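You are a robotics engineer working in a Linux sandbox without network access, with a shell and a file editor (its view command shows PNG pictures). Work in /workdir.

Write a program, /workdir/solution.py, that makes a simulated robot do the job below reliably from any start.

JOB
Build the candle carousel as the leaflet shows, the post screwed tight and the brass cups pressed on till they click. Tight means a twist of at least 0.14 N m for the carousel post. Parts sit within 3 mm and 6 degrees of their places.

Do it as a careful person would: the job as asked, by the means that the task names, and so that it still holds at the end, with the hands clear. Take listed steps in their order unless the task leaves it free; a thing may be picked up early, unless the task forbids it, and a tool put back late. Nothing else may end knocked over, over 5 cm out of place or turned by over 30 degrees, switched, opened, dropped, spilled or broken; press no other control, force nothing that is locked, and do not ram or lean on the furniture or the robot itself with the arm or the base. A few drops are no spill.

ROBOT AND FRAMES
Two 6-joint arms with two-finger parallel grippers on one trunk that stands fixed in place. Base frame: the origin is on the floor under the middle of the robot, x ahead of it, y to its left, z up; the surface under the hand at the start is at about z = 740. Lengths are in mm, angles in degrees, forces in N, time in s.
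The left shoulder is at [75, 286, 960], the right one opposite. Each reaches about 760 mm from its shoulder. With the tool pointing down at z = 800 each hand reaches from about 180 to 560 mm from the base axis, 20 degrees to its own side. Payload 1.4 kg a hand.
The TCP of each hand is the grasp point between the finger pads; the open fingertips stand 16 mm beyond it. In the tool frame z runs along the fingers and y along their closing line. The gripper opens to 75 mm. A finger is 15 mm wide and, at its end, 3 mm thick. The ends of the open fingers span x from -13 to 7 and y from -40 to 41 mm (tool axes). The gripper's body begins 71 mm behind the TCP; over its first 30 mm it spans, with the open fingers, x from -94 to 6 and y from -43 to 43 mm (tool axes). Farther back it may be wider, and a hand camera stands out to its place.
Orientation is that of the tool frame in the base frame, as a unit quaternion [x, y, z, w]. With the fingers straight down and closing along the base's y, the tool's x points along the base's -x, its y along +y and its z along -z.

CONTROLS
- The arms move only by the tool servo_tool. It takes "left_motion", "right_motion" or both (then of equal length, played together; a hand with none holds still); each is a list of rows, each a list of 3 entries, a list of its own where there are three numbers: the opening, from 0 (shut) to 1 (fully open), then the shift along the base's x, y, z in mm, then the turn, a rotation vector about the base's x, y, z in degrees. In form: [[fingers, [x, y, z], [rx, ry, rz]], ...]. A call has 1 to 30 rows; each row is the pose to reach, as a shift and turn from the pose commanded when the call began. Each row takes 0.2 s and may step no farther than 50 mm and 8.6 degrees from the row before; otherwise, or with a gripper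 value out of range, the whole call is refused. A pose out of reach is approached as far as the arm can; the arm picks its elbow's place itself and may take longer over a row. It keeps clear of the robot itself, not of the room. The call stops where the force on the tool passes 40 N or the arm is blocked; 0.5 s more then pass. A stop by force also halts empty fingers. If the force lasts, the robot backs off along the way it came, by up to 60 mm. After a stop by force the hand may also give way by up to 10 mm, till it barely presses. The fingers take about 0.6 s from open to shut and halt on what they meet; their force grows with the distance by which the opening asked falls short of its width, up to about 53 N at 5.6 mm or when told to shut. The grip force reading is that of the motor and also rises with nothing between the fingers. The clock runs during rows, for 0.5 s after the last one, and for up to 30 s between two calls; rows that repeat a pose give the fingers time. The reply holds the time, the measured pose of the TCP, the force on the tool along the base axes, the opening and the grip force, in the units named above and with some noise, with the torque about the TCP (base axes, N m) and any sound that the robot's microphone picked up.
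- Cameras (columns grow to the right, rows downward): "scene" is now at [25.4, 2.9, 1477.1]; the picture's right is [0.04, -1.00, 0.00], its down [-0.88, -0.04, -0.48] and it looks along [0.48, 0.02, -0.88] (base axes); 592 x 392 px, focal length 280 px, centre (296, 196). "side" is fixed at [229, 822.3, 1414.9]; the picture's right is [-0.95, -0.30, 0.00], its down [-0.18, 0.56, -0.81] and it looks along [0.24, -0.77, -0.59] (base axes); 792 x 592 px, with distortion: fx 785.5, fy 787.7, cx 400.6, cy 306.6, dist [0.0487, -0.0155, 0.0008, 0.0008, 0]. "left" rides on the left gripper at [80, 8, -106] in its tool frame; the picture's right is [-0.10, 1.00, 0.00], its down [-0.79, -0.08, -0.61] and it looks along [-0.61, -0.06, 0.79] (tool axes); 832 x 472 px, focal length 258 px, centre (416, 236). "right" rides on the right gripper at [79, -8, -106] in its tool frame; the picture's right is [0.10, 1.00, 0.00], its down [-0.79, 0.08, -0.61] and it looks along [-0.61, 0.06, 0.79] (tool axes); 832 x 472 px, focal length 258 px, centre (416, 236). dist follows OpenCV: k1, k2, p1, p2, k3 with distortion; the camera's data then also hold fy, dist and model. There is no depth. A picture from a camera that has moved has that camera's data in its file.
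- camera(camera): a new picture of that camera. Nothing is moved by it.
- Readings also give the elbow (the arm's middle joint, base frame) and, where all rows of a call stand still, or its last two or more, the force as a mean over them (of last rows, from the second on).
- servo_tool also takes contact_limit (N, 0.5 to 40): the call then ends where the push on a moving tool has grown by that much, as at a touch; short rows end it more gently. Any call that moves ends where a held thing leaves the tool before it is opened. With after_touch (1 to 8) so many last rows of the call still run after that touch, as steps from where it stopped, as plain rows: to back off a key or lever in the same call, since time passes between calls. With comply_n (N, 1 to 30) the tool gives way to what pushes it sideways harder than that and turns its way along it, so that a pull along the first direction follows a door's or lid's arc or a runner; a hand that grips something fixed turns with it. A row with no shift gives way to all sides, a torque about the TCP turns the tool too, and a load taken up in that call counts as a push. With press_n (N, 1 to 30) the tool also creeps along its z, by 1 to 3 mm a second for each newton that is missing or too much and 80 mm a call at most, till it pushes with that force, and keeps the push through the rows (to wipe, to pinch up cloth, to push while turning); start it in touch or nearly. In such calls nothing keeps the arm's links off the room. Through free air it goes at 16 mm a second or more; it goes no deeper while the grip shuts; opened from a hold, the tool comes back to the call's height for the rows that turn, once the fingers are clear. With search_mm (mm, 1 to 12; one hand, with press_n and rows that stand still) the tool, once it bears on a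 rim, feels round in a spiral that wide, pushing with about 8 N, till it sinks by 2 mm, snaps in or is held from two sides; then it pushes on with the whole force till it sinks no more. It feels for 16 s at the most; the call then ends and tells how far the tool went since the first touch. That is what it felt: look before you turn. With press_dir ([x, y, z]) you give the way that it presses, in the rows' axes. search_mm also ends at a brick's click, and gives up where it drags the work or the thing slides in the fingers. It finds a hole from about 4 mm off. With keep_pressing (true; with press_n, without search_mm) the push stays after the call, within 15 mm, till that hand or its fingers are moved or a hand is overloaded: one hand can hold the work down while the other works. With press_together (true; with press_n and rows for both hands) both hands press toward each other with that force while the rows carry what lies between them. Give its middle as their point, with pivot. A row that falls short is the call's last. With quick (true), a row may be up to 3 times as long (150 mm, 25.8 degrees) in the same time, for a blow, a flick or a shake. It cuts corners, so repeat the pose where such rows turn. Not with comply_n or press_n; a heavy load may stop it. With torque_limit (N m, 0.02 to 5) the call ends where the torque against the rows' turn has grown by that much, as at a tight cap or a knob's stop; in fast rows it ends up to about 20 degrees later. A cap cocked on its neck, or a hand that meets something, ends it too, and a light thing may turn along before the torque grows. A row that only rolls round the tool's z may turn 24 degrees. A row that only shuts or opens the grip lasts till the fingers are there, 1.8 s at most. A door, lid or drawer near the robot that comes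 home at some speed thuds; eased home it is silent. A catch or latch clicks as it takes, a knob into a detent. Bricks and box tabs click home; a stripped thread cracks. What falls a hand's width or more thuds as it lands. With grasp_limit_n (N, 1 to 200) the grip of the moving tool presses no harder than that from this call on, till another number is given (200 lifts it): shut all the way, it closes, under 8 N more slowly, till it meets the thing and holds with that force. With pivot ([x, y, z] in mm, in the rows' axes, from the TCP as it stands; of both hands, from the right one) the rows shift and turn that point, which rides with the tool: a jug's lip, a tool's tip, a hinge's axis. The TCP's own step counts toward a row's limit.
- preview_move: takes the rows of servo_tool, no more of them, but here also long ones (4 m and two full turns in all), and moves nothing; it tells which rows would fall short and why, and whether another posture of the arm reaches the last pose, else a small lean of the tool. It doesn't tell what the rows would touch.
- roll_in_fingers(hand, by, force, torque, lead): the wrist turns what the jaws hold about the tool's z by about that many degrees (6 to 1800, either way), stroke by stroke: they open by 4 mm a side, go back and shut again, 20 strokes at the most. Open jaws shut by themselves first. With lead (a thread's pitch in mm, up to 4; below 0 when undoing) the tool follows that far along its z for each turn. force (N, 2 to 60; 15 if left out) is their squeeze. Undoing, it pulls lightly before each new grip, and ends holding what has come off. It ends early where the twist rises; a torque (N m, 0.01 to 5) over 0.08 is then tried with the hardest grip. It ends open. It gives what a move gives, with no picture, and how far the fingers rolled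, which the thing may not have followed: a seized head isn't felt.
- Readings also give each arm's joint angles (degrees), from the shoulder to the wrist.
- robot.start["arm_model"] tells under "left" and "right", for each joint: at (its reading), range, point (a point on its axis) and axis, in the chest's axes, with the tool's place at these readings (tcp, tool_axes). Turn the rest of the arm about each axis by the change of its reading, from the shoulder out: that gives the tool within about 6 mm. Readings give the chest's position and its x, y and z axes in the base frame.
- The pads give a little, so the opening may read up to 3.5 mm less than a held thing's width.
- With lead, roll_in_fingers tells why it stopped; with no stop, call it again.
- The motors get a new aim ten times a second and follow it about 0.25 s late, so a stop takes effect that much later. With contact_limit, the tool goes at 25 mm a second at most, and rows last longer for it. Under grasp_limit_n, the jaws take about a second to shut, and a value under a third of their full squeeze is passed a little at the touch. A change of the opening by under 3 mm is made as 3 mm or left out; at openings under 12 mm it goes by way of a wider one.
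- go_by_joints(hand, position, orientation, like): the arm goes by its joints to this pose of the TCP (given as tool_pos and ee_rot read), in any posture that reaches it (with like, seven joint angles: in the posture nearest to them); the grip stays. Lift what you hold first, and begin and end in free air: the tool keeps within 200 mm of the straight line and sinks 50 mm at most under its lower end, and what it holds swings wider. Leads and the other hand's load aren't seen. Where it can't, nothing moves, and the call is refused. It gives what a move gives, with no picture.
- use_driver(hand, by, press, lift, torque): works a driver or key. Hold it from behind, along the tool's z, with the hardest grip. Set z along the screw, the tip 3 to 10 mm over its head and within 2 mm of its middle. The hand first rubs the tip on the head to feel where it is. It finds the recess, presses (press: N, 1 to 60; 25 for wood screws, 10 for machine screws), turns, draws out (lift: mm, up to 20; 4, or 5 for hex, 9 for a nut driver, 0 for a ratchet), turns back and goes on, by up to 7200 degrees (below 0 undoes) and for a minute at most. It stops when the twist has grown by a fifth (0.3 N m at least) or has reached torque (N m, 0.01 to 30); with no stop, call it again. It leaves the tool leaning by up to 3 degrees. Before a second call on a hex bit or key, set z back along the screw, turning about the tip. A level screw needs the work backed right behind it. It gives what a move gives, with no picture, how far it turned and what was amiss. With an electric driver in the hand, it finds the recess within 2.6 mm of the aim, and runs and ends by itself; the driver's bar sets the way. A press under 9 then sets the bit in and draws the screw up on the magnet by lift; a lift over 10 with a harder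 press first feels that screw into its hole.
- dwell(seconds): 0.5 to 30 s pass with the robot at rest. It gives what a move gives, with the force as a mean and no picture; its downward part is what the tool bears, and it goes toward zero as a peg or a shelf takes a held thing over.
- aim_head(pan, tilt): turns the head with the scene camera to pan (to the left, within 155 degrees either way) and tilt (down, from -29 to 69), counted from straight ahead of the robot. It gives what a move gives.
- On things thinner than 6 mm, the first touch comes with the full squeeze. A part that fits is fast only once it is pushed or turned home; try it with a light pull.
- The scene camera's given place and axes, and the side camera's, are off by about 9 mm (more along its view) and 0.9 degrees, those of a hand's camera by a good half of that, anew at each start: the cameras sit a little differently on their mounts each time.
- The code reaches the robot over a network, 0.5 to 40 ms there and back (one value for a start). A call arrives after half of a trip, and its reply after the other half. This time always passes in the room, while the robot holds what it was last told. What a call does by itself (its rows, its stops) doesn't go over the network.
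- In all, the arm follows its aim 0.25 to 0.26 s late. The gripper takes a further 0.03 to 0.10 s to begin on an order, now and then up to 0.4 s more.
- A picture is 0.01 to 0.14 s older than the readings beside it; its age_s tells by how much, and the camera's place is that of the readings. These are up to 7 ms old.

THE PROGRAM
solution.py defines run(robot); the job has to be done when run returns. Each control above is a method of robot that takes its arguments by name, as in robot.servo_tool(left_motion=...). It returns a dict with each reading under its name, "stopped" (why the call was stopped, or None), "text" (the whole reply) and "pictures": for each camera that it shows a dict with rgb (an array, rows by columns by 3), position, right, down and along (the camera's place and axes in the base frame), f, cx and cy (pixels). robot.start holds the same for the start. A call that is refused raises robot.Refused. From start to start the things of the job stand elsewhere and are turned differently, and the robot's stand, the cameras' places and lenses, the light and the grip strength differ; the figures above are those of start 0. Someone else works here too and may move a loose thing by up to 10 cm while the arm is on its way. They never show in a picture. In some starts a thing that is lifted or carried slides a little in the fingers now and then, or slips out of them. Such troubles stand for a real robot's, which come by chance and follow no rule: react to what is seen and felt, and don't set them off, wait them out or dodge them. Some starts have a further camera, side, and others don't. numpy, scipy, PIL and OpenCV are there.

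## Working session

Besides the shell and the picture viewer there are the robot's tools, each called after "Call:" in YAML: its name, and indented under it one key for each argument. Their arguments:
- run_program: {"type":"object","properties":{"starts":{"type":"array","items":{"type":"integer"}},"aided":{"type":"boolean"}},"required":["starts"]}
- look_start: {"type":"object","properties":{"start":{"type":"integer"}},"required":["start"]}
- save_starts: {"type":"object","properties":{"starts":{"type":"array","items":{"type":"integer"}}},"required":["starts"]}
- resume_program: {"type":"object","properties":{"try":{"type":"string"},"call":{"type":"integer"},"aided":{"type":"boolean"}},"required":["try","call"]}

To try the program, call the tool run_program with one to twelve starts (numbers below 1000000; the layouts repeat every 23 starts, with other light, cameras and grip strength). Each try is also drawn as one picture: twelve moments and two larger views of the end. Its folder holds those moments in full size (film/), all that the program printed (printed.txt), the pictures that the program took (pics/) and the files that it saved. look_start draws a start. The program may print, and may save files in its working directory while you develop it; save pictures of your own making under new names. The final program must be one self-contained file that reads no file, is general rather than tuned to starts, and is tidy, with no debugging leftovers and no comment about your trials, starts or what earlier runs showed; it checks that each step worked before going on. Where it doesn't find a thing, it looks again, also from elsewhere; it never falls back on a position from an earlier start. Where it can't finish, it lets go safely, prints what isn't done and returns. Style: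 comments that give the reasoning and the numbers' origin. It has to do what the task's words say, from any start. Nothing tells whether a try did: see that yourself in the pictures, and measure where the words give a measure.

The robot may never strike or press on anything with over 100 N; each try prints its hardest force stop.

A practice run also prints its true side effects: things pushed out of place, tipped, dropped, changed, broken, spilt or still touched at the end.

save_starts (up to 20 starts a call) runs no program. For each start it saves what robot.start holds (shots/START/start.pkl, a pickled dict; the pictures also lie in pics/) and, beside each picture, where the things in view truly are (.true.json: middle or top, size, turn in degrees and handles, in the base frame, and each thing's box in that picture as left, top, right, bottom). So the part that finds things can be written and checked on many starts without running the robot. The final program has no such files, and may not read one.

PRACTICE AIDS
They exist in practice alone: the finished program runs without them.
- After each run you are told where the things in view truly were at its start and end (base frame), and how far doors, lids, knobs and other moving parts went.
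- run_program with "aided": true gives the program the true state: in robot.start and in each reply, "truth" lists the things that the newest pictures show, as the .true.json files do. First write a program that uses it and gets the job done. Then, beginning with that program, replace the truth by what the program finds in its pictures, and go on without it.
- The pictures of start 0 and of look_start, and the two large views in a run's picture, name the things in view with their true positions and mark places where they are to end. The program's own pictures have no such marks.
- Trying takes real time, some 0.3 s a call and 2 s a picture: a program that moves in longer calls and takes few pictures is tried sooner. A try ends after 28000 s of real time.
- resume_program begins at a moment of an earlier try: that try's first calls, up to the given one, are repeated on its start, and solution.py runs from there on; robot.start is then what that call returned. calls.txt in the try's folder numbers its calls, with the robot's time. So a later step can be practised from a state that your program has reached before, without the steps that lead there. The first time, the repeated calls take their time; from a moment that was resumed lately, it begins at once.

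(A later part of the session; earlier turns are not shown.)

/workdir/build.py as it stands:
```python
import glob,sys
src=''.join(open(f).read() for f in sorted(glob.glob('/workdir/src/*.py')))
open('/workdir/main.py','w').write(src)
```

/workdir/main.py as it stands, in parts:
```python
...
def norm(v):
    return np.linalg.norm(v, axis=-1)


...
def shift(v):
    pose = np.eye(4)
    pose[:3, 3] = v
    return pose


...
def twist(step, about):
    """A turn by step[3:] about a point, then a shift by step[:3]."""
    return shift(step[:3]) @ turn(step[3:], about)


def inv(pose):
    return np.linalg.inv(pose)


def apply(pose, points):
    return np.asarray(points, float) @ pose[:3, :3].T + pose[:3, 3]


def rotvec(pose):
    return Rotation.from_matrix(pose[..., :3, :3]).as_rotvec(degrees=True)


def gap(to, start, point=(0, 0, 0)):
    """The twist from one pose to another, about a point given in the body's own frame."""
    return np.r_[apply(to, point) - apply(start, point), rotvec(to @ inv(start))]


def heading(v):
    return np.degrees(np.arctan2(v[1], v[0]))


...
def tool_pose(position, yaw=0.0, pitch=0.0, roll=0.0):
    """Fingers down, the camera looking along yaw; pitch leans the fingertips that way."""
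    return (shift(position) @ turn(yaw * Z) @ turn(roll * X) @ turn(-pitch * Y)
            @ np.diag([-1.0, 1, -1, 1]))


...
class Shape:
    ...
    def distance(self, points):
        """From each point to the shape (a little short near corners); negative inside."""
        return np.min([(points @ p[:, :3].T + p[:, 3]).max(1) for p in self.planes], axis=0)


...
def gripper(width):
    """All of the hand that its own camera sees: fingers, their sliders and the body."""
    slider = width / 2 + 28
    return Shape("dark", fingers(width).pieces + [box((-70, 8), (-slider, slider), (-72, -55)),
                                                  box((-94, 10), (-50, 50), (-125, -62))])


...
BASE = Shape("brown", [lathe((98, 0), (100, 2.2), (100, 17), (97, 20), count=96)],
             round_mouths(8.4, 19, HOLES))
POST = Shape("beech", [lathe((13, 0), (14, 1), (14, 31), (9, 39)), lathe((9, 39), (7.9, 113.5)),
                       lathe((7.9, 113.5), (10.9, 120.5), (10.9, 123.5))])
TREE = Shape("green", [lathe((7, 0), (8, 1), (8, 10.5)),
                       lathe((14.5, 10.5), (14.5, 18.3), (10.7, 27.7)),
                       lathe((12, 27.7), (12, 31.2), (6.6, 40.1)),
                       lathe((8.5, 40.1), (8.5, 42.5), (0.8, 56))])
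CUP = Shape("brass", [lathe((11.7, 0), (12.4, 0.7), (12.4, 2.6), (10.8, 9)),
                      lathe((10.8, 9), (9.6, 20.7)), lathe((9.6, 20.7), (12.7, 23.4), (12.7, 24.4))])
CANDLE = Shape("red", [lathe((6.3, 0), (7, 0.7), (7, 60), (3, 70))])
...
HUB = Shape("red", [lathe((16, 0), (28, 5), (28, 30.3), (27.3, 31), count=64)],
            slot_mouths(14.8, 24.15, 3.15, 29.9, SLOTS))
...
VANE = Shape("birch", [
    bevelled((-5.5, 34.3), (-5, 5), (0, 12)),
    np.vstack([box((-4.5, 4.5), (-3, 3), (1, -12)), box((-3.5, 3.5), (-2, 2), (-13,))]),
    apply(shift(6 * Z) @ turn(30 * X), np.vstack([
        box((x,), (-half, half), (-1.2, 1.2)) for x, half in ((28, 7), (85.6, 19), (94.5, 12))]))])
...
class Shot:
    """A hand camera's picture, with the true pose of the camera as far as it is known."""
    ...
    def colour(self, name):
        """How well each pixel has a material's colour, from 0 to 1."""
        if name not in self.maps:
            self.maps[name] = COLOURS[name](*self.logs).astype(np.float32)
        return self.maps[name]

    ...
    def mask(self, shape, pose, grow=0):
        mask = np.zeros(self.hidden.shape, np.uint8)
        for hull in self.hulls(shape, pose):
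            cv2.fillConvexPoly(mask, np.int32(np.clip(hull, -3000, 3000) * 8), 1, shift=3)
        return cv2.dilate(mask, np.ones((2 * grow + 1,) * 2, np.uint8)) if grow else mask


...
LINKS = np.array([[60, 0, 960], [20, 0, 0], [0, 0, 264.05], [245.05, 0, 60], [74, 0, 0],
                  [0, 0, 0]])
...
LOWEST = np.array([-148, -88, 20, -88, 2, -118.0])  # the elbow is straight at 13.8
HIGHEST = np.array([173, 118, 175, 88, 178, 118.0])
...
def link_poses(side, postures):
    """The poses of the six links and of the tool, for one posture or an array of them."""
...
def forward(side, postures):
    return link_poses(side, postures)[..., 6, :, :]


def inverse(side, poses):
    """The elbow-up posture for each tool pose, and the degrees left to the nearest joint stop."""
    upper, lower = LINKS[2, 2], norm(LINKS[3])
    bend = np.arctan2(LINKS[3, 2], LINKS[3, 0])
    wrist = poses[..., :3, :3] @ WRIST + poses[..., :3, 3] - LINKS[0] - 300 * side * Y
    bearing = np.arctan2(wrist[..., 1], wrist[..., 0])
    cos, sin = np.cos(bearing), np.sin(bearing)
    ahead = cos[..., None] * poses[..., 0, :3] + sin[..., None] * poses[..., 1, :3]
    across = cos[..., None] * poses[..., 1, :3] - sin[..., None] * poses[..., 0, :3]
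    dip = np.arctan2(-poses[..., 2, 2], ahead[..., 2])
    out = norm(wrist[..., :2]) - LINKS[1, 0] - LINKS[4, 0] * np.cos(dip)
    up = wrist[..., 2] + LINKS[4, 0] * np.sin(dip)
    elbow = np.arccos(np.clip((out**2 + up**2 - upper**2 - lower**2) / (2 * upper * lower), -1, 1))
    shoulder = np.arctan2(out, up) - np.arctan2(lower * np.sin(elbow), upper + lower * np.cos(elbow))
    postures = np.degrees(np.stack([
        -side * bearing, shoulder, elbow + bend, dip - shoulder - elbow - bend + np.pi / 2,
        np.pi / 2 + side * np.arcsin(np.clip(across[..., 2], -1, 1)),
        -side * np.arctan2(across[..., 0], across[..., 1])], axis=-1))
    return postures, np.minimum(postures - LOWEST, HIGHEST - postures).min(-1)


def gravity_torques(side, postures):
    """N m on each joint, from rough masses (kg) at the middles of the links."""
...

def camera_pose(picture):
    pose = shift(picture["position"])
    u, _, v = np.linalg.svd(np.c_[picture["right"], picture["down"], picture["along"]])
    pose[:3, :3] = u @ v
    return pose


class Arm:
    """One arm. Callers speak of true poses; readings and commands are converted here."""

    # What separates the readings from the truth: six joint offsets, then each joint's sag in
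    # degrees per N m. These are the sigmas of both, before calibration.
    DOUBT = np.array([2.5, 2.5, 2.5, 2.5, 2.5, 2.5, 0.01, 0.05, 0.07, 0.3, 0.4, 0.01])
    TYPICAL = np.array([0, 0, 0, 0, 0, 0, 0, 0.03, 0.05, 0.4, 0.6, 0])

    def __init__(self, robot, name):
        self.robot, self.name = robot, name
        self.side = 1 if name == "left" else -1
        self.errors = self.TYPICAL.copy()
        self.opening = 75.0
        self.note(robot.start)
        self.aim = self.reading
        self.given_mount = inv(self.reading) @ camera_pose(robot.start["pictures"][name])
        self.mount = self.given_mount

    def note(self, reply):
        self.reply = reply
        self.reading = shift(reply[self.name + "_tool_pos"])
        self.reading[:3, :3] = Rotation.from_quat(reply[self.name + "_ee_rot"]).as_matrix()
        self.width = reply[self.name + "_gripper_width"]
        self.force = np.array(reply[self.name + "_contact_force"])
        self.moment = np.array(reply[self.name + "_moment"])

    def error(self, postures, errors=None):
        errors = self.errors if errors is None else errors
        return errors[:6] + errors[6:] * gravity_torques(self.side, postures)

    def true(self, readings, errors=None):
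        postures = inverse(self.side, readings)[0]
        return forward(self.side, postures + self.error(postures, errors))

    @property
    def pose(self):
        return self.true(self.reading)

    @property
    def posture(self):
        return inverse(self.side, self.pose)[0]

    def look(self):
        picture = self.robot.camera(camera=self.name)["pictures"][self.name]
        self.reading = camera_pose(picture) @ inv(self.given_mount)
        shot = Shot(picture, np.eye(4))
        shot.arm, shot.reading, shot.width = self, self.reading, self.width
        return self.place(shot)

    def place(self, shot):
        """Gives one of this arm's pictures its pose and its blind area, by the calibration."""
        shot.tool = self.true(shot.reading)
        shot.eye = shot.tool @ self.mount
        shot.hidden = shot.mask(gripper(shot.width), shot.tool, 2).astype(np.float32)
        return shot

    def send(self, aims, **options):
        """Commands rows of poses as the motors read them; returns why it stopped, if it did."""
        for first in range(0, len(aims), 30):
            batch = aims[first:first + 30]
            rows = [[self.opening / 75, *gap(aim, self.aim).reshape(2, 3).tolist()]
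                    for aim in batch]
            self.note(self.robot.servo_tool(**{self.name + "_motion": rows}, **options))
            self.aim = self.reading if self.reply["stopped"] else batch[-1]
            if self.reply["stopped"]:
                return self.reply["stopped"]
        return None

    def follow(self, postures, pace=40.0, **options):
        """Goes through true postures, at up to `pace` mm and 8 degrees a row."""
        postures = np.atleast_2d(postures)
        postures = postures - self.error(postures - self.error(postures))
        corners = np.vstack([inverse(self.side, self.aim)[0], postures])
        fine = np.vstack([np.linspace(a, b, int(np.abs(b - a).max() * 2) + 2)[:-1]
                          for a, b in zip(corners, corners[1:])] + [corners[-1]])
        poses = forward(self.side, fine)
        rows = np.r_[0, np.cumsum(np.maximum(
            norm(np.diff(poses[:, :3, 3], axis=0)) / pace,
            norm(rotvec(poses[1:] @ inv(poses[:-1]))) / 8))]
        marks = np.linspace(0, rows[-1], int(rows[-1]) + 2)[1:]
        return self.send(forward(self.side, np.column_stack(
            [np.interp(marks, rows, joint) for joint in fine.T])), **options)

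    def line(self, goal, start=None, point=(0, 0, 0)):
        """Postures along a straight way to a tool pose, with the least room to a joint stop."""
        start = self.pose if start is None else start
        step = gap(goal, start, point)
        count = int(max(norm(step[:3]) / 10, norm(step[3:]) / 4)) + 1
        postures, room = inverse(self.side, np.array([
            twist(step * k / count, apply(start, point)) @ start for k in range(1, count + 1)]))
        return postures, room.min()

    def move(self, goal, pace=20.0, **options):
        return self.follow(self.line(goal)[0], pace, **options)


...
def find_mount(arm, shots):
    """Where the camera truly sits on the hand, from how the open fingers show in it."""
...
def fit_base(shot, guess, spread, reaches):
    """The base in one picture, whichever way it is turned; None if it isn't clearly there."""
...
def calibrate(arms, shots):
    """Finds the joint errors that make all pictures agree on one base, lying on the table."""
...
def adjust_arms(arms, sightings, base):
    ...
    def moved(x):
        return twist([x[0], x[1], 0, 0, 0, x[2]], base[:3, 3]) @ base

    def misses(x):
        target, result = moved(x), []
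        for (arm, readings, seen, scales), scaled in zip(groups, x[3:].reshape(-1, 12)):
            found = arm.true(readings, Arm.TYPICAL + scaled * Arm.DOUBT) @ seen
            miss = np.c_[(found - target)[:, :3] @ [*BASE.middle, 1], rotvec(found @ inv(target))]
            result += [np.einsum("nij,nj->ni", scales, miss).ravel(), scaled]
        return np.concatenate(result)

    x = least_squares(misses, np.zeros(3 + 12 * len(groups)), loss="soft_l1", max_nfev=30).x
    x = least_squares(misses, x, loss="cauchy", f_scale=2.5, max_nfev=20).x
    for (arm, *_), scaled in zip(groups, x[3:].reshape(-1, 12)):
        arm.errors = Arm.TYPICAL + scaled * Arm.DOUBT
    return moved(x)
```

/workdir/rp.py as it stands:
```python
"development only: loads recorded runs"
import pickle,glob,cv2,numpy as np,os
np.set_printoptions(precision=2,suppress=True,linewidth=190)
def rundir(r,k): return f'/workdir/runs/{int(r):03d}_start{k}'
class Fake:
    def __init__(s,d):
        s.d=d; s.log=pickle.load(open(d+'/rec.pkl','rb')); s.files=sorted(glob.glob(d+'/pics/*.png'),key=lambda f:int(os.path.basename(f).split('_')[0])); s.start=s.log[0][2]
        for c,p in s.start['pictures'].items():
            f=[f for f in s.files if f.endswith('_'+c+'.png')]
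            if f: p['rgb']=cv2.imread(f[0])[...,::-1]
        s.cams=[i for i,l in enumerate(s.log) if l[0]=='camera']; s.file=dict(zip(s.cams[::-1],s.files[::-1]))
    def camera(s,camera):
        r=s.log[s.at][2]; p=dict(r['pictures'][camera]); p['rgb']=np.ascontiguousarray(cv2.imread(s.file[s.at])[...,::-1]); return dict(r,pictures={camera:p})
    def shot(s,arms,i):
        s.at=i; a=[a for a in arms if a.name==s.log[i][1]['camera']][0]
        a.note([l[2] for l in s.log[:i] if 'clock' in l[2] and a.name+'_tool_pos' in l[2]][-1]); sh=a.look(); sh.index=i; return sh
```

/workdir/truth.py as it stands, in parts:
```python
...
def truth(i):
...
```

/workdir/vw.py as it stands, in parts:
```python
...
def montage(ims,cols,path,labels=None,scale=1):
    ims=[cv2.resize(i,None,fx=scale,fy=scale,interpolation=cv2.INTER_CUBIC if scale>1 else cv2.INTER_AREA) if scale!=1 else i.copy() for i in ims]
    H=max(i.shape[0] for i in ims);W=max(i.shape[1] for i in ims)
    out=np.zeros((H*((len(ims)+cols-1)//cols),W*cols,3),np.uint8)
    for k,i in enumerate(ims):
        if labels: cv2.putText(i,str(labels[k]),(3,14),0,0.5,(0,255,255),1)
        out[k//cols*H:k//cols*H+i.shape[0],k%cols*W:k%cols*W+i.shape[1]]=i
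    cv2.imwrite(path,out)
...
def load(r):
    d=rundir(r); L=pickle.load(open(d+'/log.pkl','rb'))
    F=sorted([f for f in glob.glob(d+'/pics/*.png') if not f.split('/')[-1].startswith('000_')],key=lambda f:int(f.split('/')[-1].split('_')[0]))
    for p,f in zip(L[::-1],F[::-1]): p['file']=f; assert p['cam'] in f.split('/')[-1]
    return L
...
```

```bash
cd /workdir; export OMP_NUM_THREADS=1; python - <<'E'
s=open('src/d_arm.py').read()
a=s.index('class Arm:')
s=s[:a]+'''class Arm:
    """One arm. Poses are true poses unless they are called readings or aims; postures are
    always as the motors count them."""

    # What separates the readings from the truth: six joint offsets, each joint's sag in degrees
    # per N m, and a twist of the arm's foot. Means and sigmas, from calibrating a dozen arms.
    TYPICAL = np.array([0, 0.5, -0.5, 0, 0, 0, 0, 0.03, 0.03, 0.4, 0.6, 0, 0, 0, 0, 0, -1.2, 0])
    DOUBT = np.array([0.6, 1, 1, 2.5, 2.5, 2.5, 0.01, 0.03, 0.05, 0.25, 0.3, 0.01,
                      12, 6, 6, 0.3, 0.4, 0.01])

    def __init__(self, robot, name):
        self.robot, self.name = robot, name
        self.side = 1 if name == "left" else -1
        self.shoulder = LINKS[0] + 300 * self.side * Y
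        self.errors = self.TYPICAL
        self.opening = 75.0
        self.note(robot.start)
        self.aim = self.reading
        self.given_mount = inv(self.reading) @ camera_pose(robot.start["pictures"][name])
        self.mount = self.given_mount

    def note(self, reply):
        self.reply = reply
        self.reading = shift(reply[self.name + "_tool_pos"])
        self.reading[:3, :3] = Rotation.from_quat(reply[self.name + "_ee_rot"]).as_matrix()
        self.width = reply[self.name + "_gripper_width"]
        self.force = np.array(reply[self.name + "_contact_force"])
        self.moment = np.array(reply[self.name + "_moment"])

    def joint_errors(self, postures):
        return self.errors[:6] + self.errors[6:12] * gravity_torques(self.side, postures)

    def links(self, postures):
        return (twist(self.errors[12:], self.shoulder)
                @ link_poses(self.side, postures + self.joint_errors(postures)))

    def tool(self, postures):
        return self.links(postures)[..., 6, :, :]

    def true(self, readings):
        return self.tool(inverse(self.side, readings)[0])

    def solve(self, poses):
        """Postures for tool poses, and the degrees that each leaves to the nearest joint stop."""
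        joints, room = inverse(self.side, inv(twist(self.errors[12:], self.shoulder)) @ poses)
        postures = joints - self.joint_errors(joints - self.errors[:6])
        return postures, np.minimum(room + 6, joint_room(postures))

    @property
    def pose(self):
        return self.true(self.reading)

    @property
    def posture(self):
        return inverse(self.side, self.reading)[0]

    def look(self):
        picture = self.robot.camera(camera=self.name)["pictures"][self.name]
        self.reading = camera_pose(picture) @ inv(self.given_mount)
        shot = Shot(picture, np.eye(4))
        shot.arm, shot.reading, shot.width = self, self.reading, self.width
        return self.place(shot)

    def place(self, shot):
        """Gives one of this arm's pictures its pose and its blind area, by the calibration."""
        shot.tool = self.true(shot.reading)
        shot.eye = shot.tool @ self.mount
        shot.hidden = shot.mask(gripper(shot.width), shot.tool, 2).astype(np.float32)
        return shot

    def send(self, aims, **options):
        """Commands rows of poses as the motors read them; returns why it stopped, if it did."""
        for first in range(0, len(aims), 30):
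            batch = aims[first:first + 30]
            rows = [[self.opening / 75, *gap(aim, self.aim).reshape(2, 3).tolist()]
                    for aim in batch]
            self.note(self.robot.servo_tool(**{self.name + "_motion": rows}, **options))
            self.aim = self.reading if self.reply["stopped"] else batch[-1]
            if self.reply["stopped"]:
                return self.reply["stopped"]
        return None

    def follow(self, postures, pace=40.0, **options):
        """Goes through postures, at up to `pace` mm and 8 degrees a row."""
        corners = np.vstack([inverse(self.side, self.aim)[0], postures])
        fine = densify(corners, 0.5)
        poses = forward(self.side, fine)
        rows = np.r_[0, np.cumsum(np.maximum(
            norm(np.diff(poses[:, :3, 3], axis=0)) / pace,
            norm(rotvec(poses[1:] @ inv(poses[:-1]))) / 8))]
        marks = np.linspace(0, rows[-1], int(rows[-1]) + 2)[1:]
        return self.send(forward(self.side, np.column_stack(
            [np.interp(marks, rows, joint) for joint in fine.T])), **options)

    def move(self, goal, pace=20.0, **options):
        return self.follow(self.solve(straight(self.pose, goal))[0], pace, **options)

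    def settle(self, goal, within=(0.5, 0.5, 1.5), tries=4):
        """Friction leaves the hand a few mm off its aim, so the aim is moved by what is missing."""
        for _ in range(tries):
            miss = gap(goal, self.pose)
            if (np.abs(miss[:3]) < within).all() and norm(miss[3:]) < 1:
                return
            miss = np.clip(0.8 * miss, -4, 4)
            if self.send([twist(miss, self.aim[:3, 3]) @ self.aim]):
                return

    def grip(self, opening, force=200):
        self.opening = opening
        self.send([self.aim] * 2, grasp_limit_n=force)
'''
s=s.replace("    return postures, np.minimum(postures - LOWEST, HIGHEST - postures).min(-1)\n","    return postures, joint_room(postures)\n")
s=s.replace('''def inverse(side, poses):''','''def joint_room(postures):
    return np.minimum(postures - LOWEST, HIGHEST - postures).min(-1)


def inverse(side, poses):''')
s=s.replace('''def camera_pose(picture):''','''def densify(postures, step):
    return np.vstack([np.linspace(a, b, int(np.abs(b - a).max() / step) + 2)[:-1]
                      for a, b in zip(postures, postures[1:])] + [postures[-1]])


def straight(start, goal, point=(0, 0, 0)):
    """Poses along the way on which a point of the tool goes straight; the start is left out."""
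    step = gap(goal, start, point)
    count = int(max(norm(step[:3]) / 10, norm(step[3:]) / 4)) + 1
    return np.array([twist(step * k / count, apply(start, point)) @ start
                     for k in range(1, count + 1)])


def camera_pose(picture):''')
open('src/d_arm.py','w').write(s)
s=open('src/e_calibrate.py').read()
a=s.index('    def misses(x):')
s=s[:a]+'''    def misses(x):
        target, result = moved(x), []
        for (arm, readings, seen, scales), scaled in zip(groups, np.split(x[3:], len(groups))):
            arm.errors = Arm.TYPICAL + scaled * Arm.DOUBT
            found = arm.true(readings) @ seen
            miss = np.c_[(found - target)[:, :3] @ [*BASE.middle, 1], rotvec(found @ inv(target))]
            # In the middle of the workspace the fingertips are within a few mm of their reading.
            middle = tool_pose([400, 150 * arm.side, 800])
            result += [np.einsum("nij,nj->ni", scales, miss).ravel(), scaled,
                       gap(arm.true(middle), middle)[:3] / 3]
        return np.concatenate(result)

    x = np.zeros(3 + len(Arm.DOUBT) * len(groups))
    for loss in ("soft_l1", "cauchy"):
        x = least_squares(misses, x, loss=loss, f_scale=2.5, max_nfev=20).x
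    misses(x)
    return moved(x)
'''
open('src/e_calibrate.py','w').write(s)
E
python build.py; cat > t.py <<'E'
from main import *
import rp,vw,time,truth,pickle
for k in (0,3,4,8,12,19):
    t=time.time()
    r=rp.Fake(rp.rundir(6,k)); arms=[Arm(r,n) for n in ('left','right')]
    S=[r.shot(arms,i) for i in r.cams]
    for a in arms: find_mount(a,[s for s in S if s.arm is a][:4])
    for s in S: s.arm.place(s)
    b=calibrate(arms,S); tb=[t for t in truth.truth(k) if 'base' in t['name']][0]
    F=[fit_base(s,b,[5,5,5,1,1,.1],(6,4,3)) for s in S]; E=np.array([gap(f.pose,b) for f in F if f])
    print(k,'%.1fs'%(time.time()-t),b[:2,3]-tb['centre'][:2],heading(b[:,0]),tb['yaw'],len(E),E.std(0),np.median(np.abs(E),0))
    for a in arms: print('    ',a.errors,np.abs(gap(a.tool(a.solve(tool_pose([400,0,800],10,20))[0]),tool_pose([400,0,800],10,20))).max())
    pickle.dump((b,[(a.errors,a.mount) for a in arms]),open(f'v/cal_{k}.pkl','wb'))
E
python t.py
```

```text
0 12.1s [-0.01  1.63] 0.2778708526373631 -90.0 21 [0.78 1.12 0.83 0.66 0.94 1.05] [0.42 0.8  0.59 0.28 0.17 0.13]
     [ 0.08  0.79 -0.31  0.28  1.29  1.59  0.    0.02  0.06  0.42  0.84  0.   -0.69  0.66 -1.93  0.23 -1.23 -0.  ] 0.0335700097721201
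     [ 0.05  0.95  0.53 -1.11 -1.1  -2.96  0.    0.01  0.05  0.57  0.65  0.    0.56 -2.43  3.86 -0.3  -0.99  0.  ] 0.038625413359909544
3 10.9s [ 0.03 -0.68] 0.4270066507224001 -90.0 20 [0.86 0.63 0.57 0.47 0.54 0.72] [0.52 0.29 0.28 0.14 0.12 0.12]
     [-0.07  0.2  -0.26 -1.27  0.14 -2.22 -0.    0.04  0.05  0.41  0.81  0.   -5.93 -1.73 -1.57  0.12 -0.9   0.  ] 0.03689075462995106
     [ -0.11   0.82  -0.75  -3.24  -0.22  -2.79   0.     0.03   0.03   0.45   0.82   0.   -16.52  -1.59  -0.66  -0.07  -1.14  -0.  ] 0.030457235128551474
4 10.4s [-1.62 -0.57] 1.114377767524119 -89.0 19 [1.08 0.86 0.91 0.22 0.54 0.36] [0.65 0.69 0.29 0.11 0.17 0.06]
     [  0.1    0.56  -0.84   5.16   1.48  -3.15   0.     0.05   0.03   0.66   0.86   0.    14.23  -4.31 -10.51   0.18  -1.58  -0.  ] 0.06316962016938987
     [ 0.22  0.8  -0.22 -1.4   0.31  0.07  0.    0.04  0.05  0.42  0.63 -0.   -6.56 -3.08  1.98 -0.15 -0.94  0.  ] 0.04133222989219121
8 12.0s [ 0.3  -1.02] -0.11617363412875911 -90.0 21 [1.05 1.09 0.57 0.28 0.54 0.9 ] [0.53 0.56 0.28 0.12 0.14 0.16]
     [-0.09  1.03 -1.2  -1.36 -1.21 -2.71  0.    0.02  0.04  0.45  0.59  0.   -8.41  1.67 -2.35  0.01 -1.1   0.  ] 0.028693780105811584
     [  0.19   0.47  -0.32  -2.95   1.19   3.7   -0.     0.05   0.04   0.58   1.02  -0.   -14.61  -2.3   -0.17   0.01  -1.15   0.  ] 0.060007954528543905
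12 10.5s [0.21 1.05] 0.1225374922136575 -90.0 20 [1.36 0.67 0.65 0.45 0.43 0.41] [0.55 0.56 0.45 0.15 0.12 0.1 ]
     [ 0.52  0.36  0.86 -1.98  1.66 -1.86 -0.    0.04  0.06  0.49  0.63 -0.   -4.64 -1.01  1.6  -0.41 -1.35 -0.  ] 0.05171955767360714
     [ 0.11  0.96 -0.63 -0.28  0.93 -0.48  0.    0.02  0.03  0.53  1.14  0.   -2.42  0.93 -0.41  0.   -0.86  0.  ] 0.03500276237605249
19 8.7s [-0.86  1.74] 1.4358364115126208 91.0 16 [0.47 0.46 0.3  0.39 0.39 0.48] [0.23 0.14 0.23 0.16 0.1  0.24]
     [-0.07  0.44 -0.29  0.04  0.6   2.39 -0.    0.03  0.05  0.53  0.77  0.   -2.37  1.76 -1.88  0.02 -0.87  0.  ] 0.04267588737644701
     [-0.41  0.44  0.47 -0.26 -2.87  2.75  0.    0.06  0.06  0.51  0.65  0.    3.32 -6.42 -2.83 -0.08 -1.76 -0.  ] 0.06728288265605897
```

```bash
cd /workdir; export OMP_NUM_THREADS=1; sed -i 's/        joints, room = inverse(self.side, inv(twist(self.errors\[12:\], self.shoulder)) @ poses)/        joints = inverse(self.side, inv(twist(self.errors[12:], self.shoulder)) @ poses)[0]/; s/return postures, np.minimum(room + 6, joint_room(postures))/return postures, joint_room(postures)/' src/d_arm.py; python build.py; cat >> rp.py <<'E'
def survey(k,run=6):
    import main
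    r=Fake(rundir(run,k)); arms=[main.Arm(r,n) for n in ('left','right')]; b,C=pickle.load(open(f'/workdir/v/cal_{k}.pkl','rb'))
    for a,c in zip(arms,C): a.errors,a.mount=c
    return arms,b,[r.shot(arms,i) for i in r.cams]
PAL=dict(table=(120,60,0),green=(0,255,0),red=(0,0,255),brown=(30,60,120),beech=(255,0,255),birch=(255,255,255),brass=(0,255,255))
def classes(s): return np.uint8(np.clip(sum(s.colour(c)[...,None]*np.array(v) for c,v in PAL.items()),0,255))
E
cat > t.py <<'E'
from main import *
import rp,vw
ims=[]
for k,i in ((0,3),(3,4),(4,15),(8,1),(12,8),(19,16)):
    arms,b,S=rp.survey(k); s=S[i]; ims+=[s.raw[:330,:,::-1][::-1,::-1],rp.classes(s)[:330][::-1,::-1]]
vw.montage(ims,2,'v/a.png')
E
python t.py
```

```text
(no output)
```

View /workdir/v/a.png

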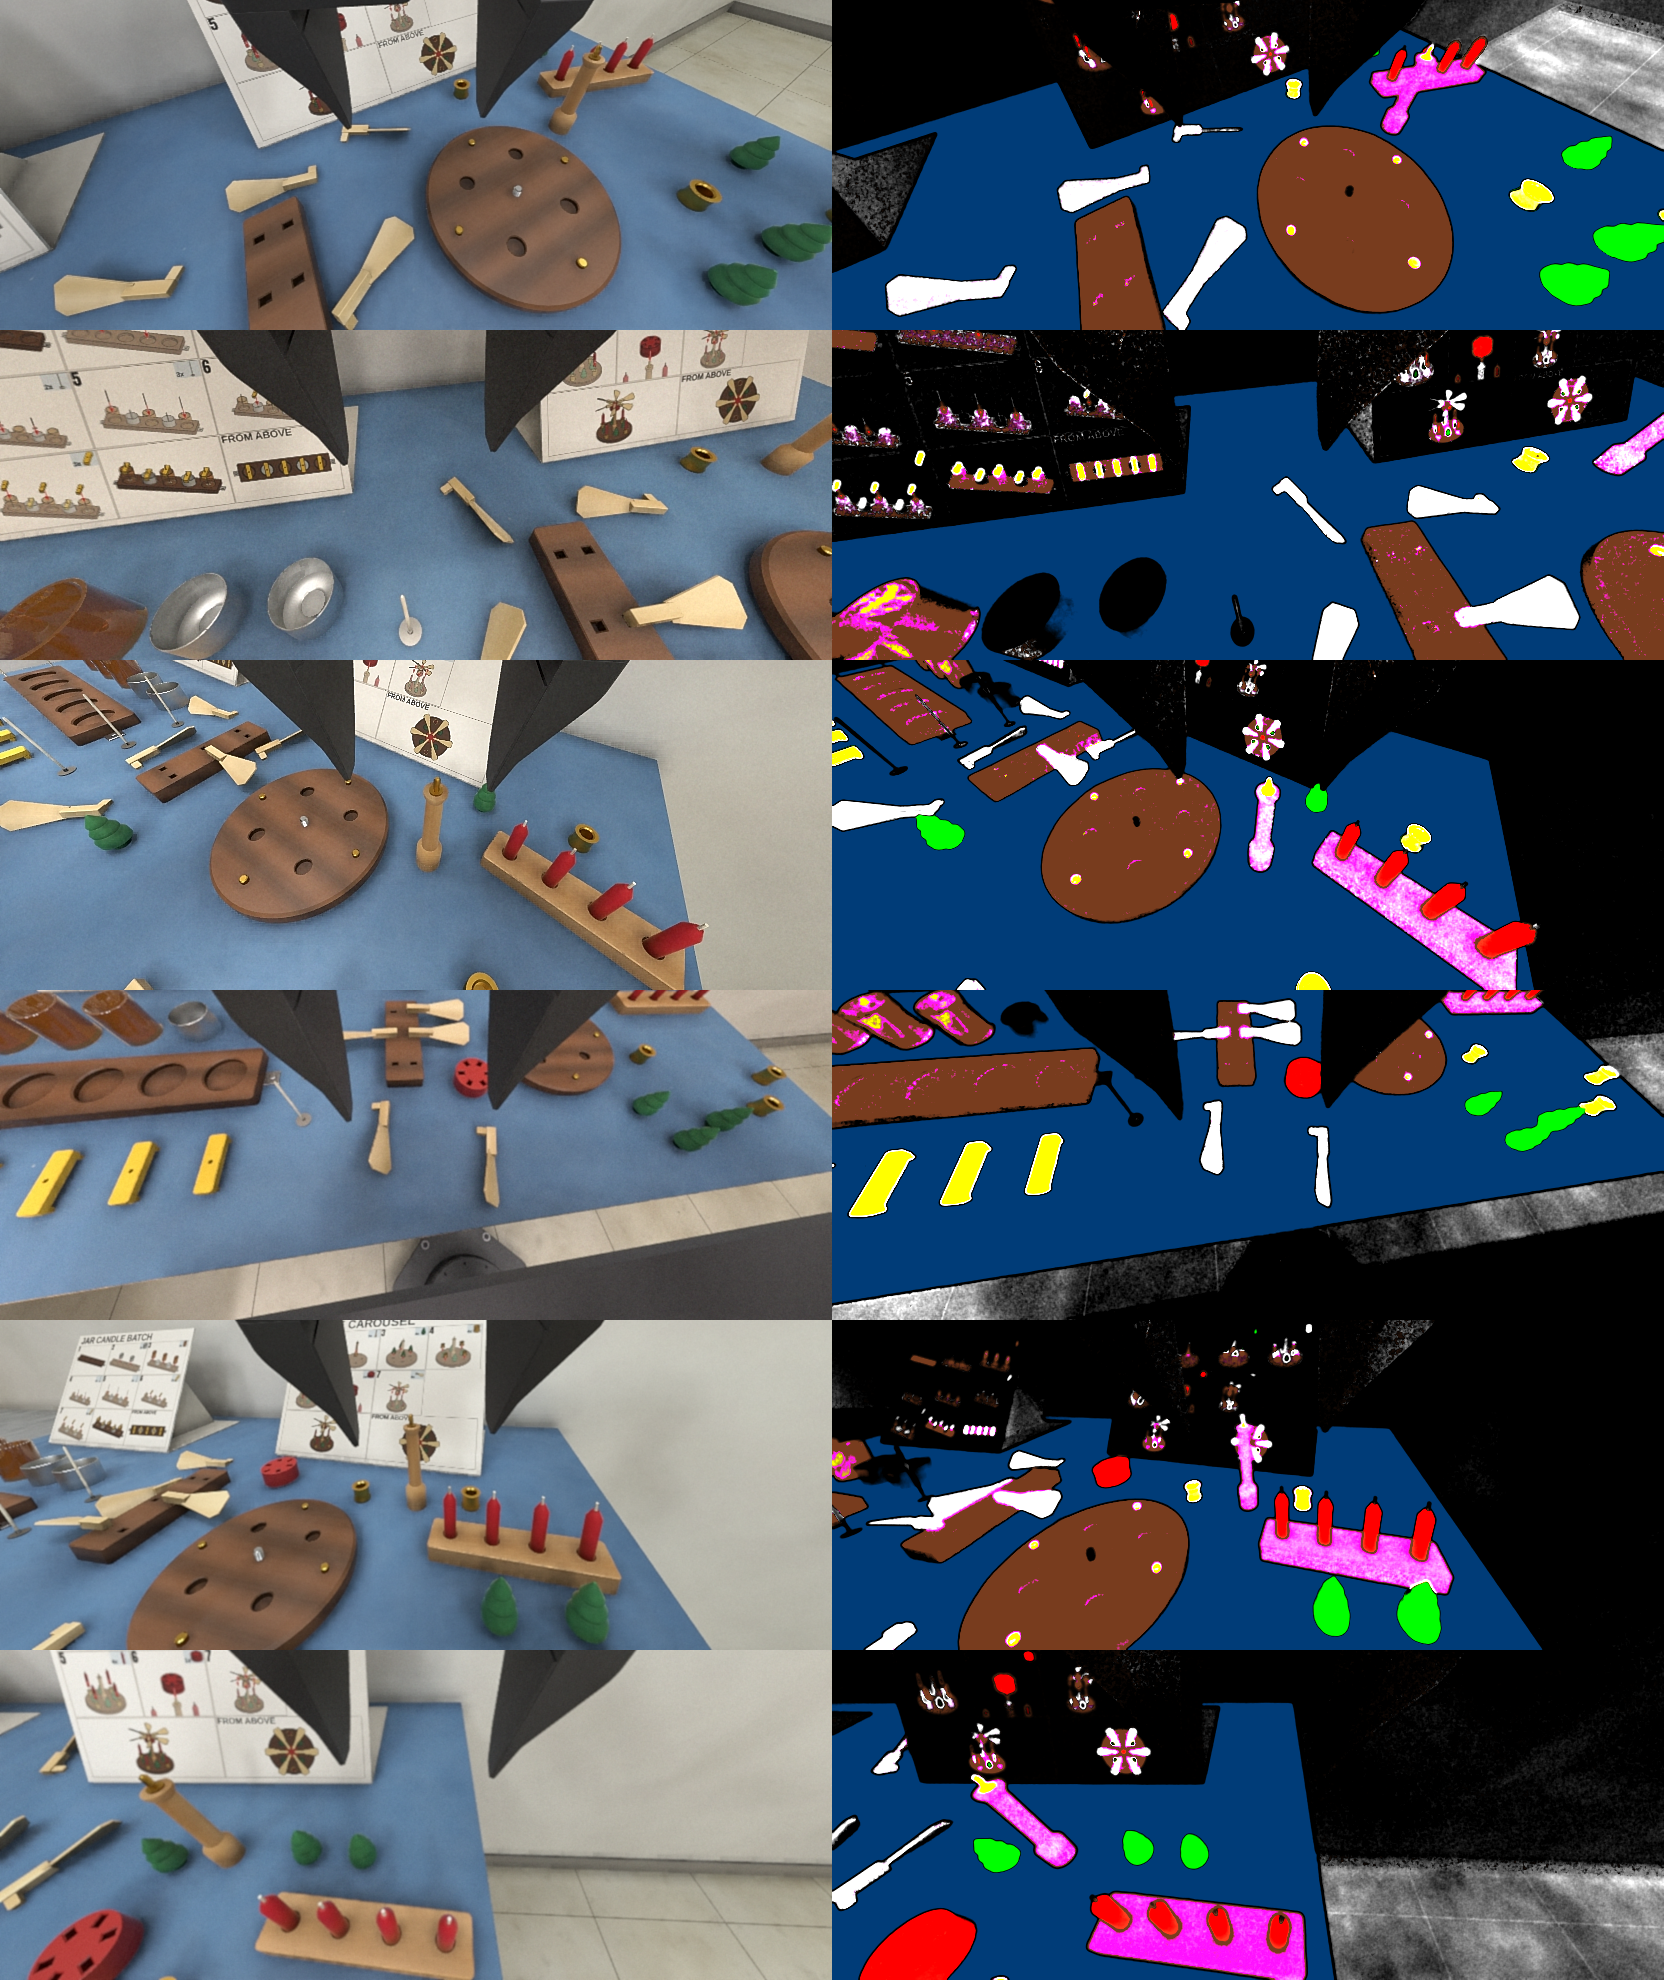

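```bash
cd /workdir; export OMP_NUM_THREADS=1; cat > t.py <<'E'
from main import *
import rp
for name,S in dict(post=POST,tree=TREE,cup=CUP,candle=CANDLE,hub=HUB,vane=VANE).items():
    lo,hi=S.corners.min(0),S.corners.max(0); P=np.random.default_rng(0).uniform(lo,hi,(300000 if name=='vane' else 30000,3)); P=P[S.distance(P)<0]; c=P.mean(0)
    C=S.corners
    if name!='vane': c[:2]=0; U=np.array([[np.sin(a),0,np.cos(a)] for a in np.radians(np.arange(0,180.1,.5))]); h=-((C-c)@U.T).min(0); print(name,c,[(i/2,round(h[i],1)) for i in range(len(h)) if h[i]<=h[max(i-1,0)] and h[i]<=h[min(i+1,len(h)-1)]])
    else:
        H=ConvexHull(C); print('com',c)
        for sx,e in zip(H.simplices,H.equations):
            t=C[sx]; p=c-(c@e[:3]+e[3])*e[:3]; w=np.linalg.lstsq(np.r_[t.T,np.ones((1,3))],np.r_[p,1],rcond=None)[0]
            if w.min()>=-1e-3: u=-e[:3]; print('up',u.round(3).tolist(),'h %.1f'%-(c@e[:3]+e[3]),'roll %.1f pitch %.1f'%(np.degrees(np.arctan2(u[1],u[2])),np.degrees(np.arcsin(u[0]))),w)
        o=[]
        for r in range(-180,180,6):
            U=np.array([[np.sin(p),np.cos(p)*np.sin(np.radians(r)),np.cos(p)*np.cos(np.radians(r))] for p in np.radians(np.arange(-25,25,.25))]); h=-((C-c)@U.T).min(0); o.append('%d:%.1f'%(r,h.min()))
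        print(*o)
E
python t.py
```

```text
post [ 0.    0.   47.41] [(0.0, np.float64(47.4)), (92.0, np.float64(13.5)), (180.0, np.float64(76.1))]
tree [ 0.   0.  22.7] [(0.0, np.float64(22.7)), (101.0, np.float64(13.4)), (180.0, np.float64(33.3))]
cup [ 0.    0.   11.54] [(0.0, np.float64(11.5)), (89.0, np.float64(12.6)), (180.0, np.float64(12.9))]
candle [ 0.    0.   32.65] [(0.0, np.float64(32.6)), (90.0, np.float64(7.0)), (180.0, np.float64(37.4))]
hub [ 0.    0.   16.29] [(0.0, np.float64(16.3)), (90.0, np.float64(28.0)), (180.0, np.float64(14.7))]
com [36.19 -0.05  5.11]
up [-0.0, 0.219, -0.976] h 7.7 roll 167.4 pitch -0.0 [0.13 0.76 0.11]
up [-0.137, -0.638, 0.758] h 10.6 roll -40.1 pitch -7.9 [0.62 0.27 0.11]
up [-0.0, 0.755, -0.656] h 7.9 roll 131.0 pitch -0.0 [0.87 0.08 0.05]
up [0.132, 0.991, -0.0] h 10.3 roll 90.0 pitch 7.6 [0.02 0.44 0.54]
up [-0.176, -0.492, 0.853] h 10.7 roll -30.0 pitch -10.1 [0.62 0.37 0.01]
up [-0.08, 0.408, -0.909] h 7.8 roll 155.8 pitch -4.6 [0.01 0.05 0.94]
up [-0.101, 0.497, -0.862] h 7.8 roll 150.0 pitch -5.8 [0.04 0.02 0.95]
up [0.106, -0.982, 0.159] h 10.0 roll -80.8 pitch 6.1 [0.3  0.25 0.44]
up [1.0, -0.0, 0.0] h 41.7 roll -0.0 pitch 90.0 [0.49 0.42 0.09]
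up [-1.0, 0.0, -0.0] h 58.3 roll 180.0 pitch -90.0 [0.19 0.29 0.52]
-180:9.0 -174:10.0 -168:10.8 -162:11.5 -156:12.1 -150:12.6 -144:12.9 -138:13.0 -132:13.1 -126:13.1 -120:12.9 -114:12.7 -108:12.3 -102:11.8 -96:11.2 -90:10.5 -84:10.3 -78:10.2 -72:10.6 -66:10.7 -60:10.8 -54:10.9 -48:10.9 -42:10.7 -36:10.7 -30:10.8 -24:11.6 -18:12.4 -12:13.3 -6:14.1 0:14.7 6:15.4 12:15.9 18:16.4 24:16.5 30:16.5 36:16.4 42:16.1 48:15.7 54:15.2 60:14.4 66:13.7 72:12.8 78:11.7 84:10.9 90:10.4 96:10.4 102:10.2 108:9.9 114:9.6 120:9.0 126:8.4 132:7.9 138:7.9 144:7.9 150:7.8 156:7.8 162:7.8 168:7.8 174:8.4
```

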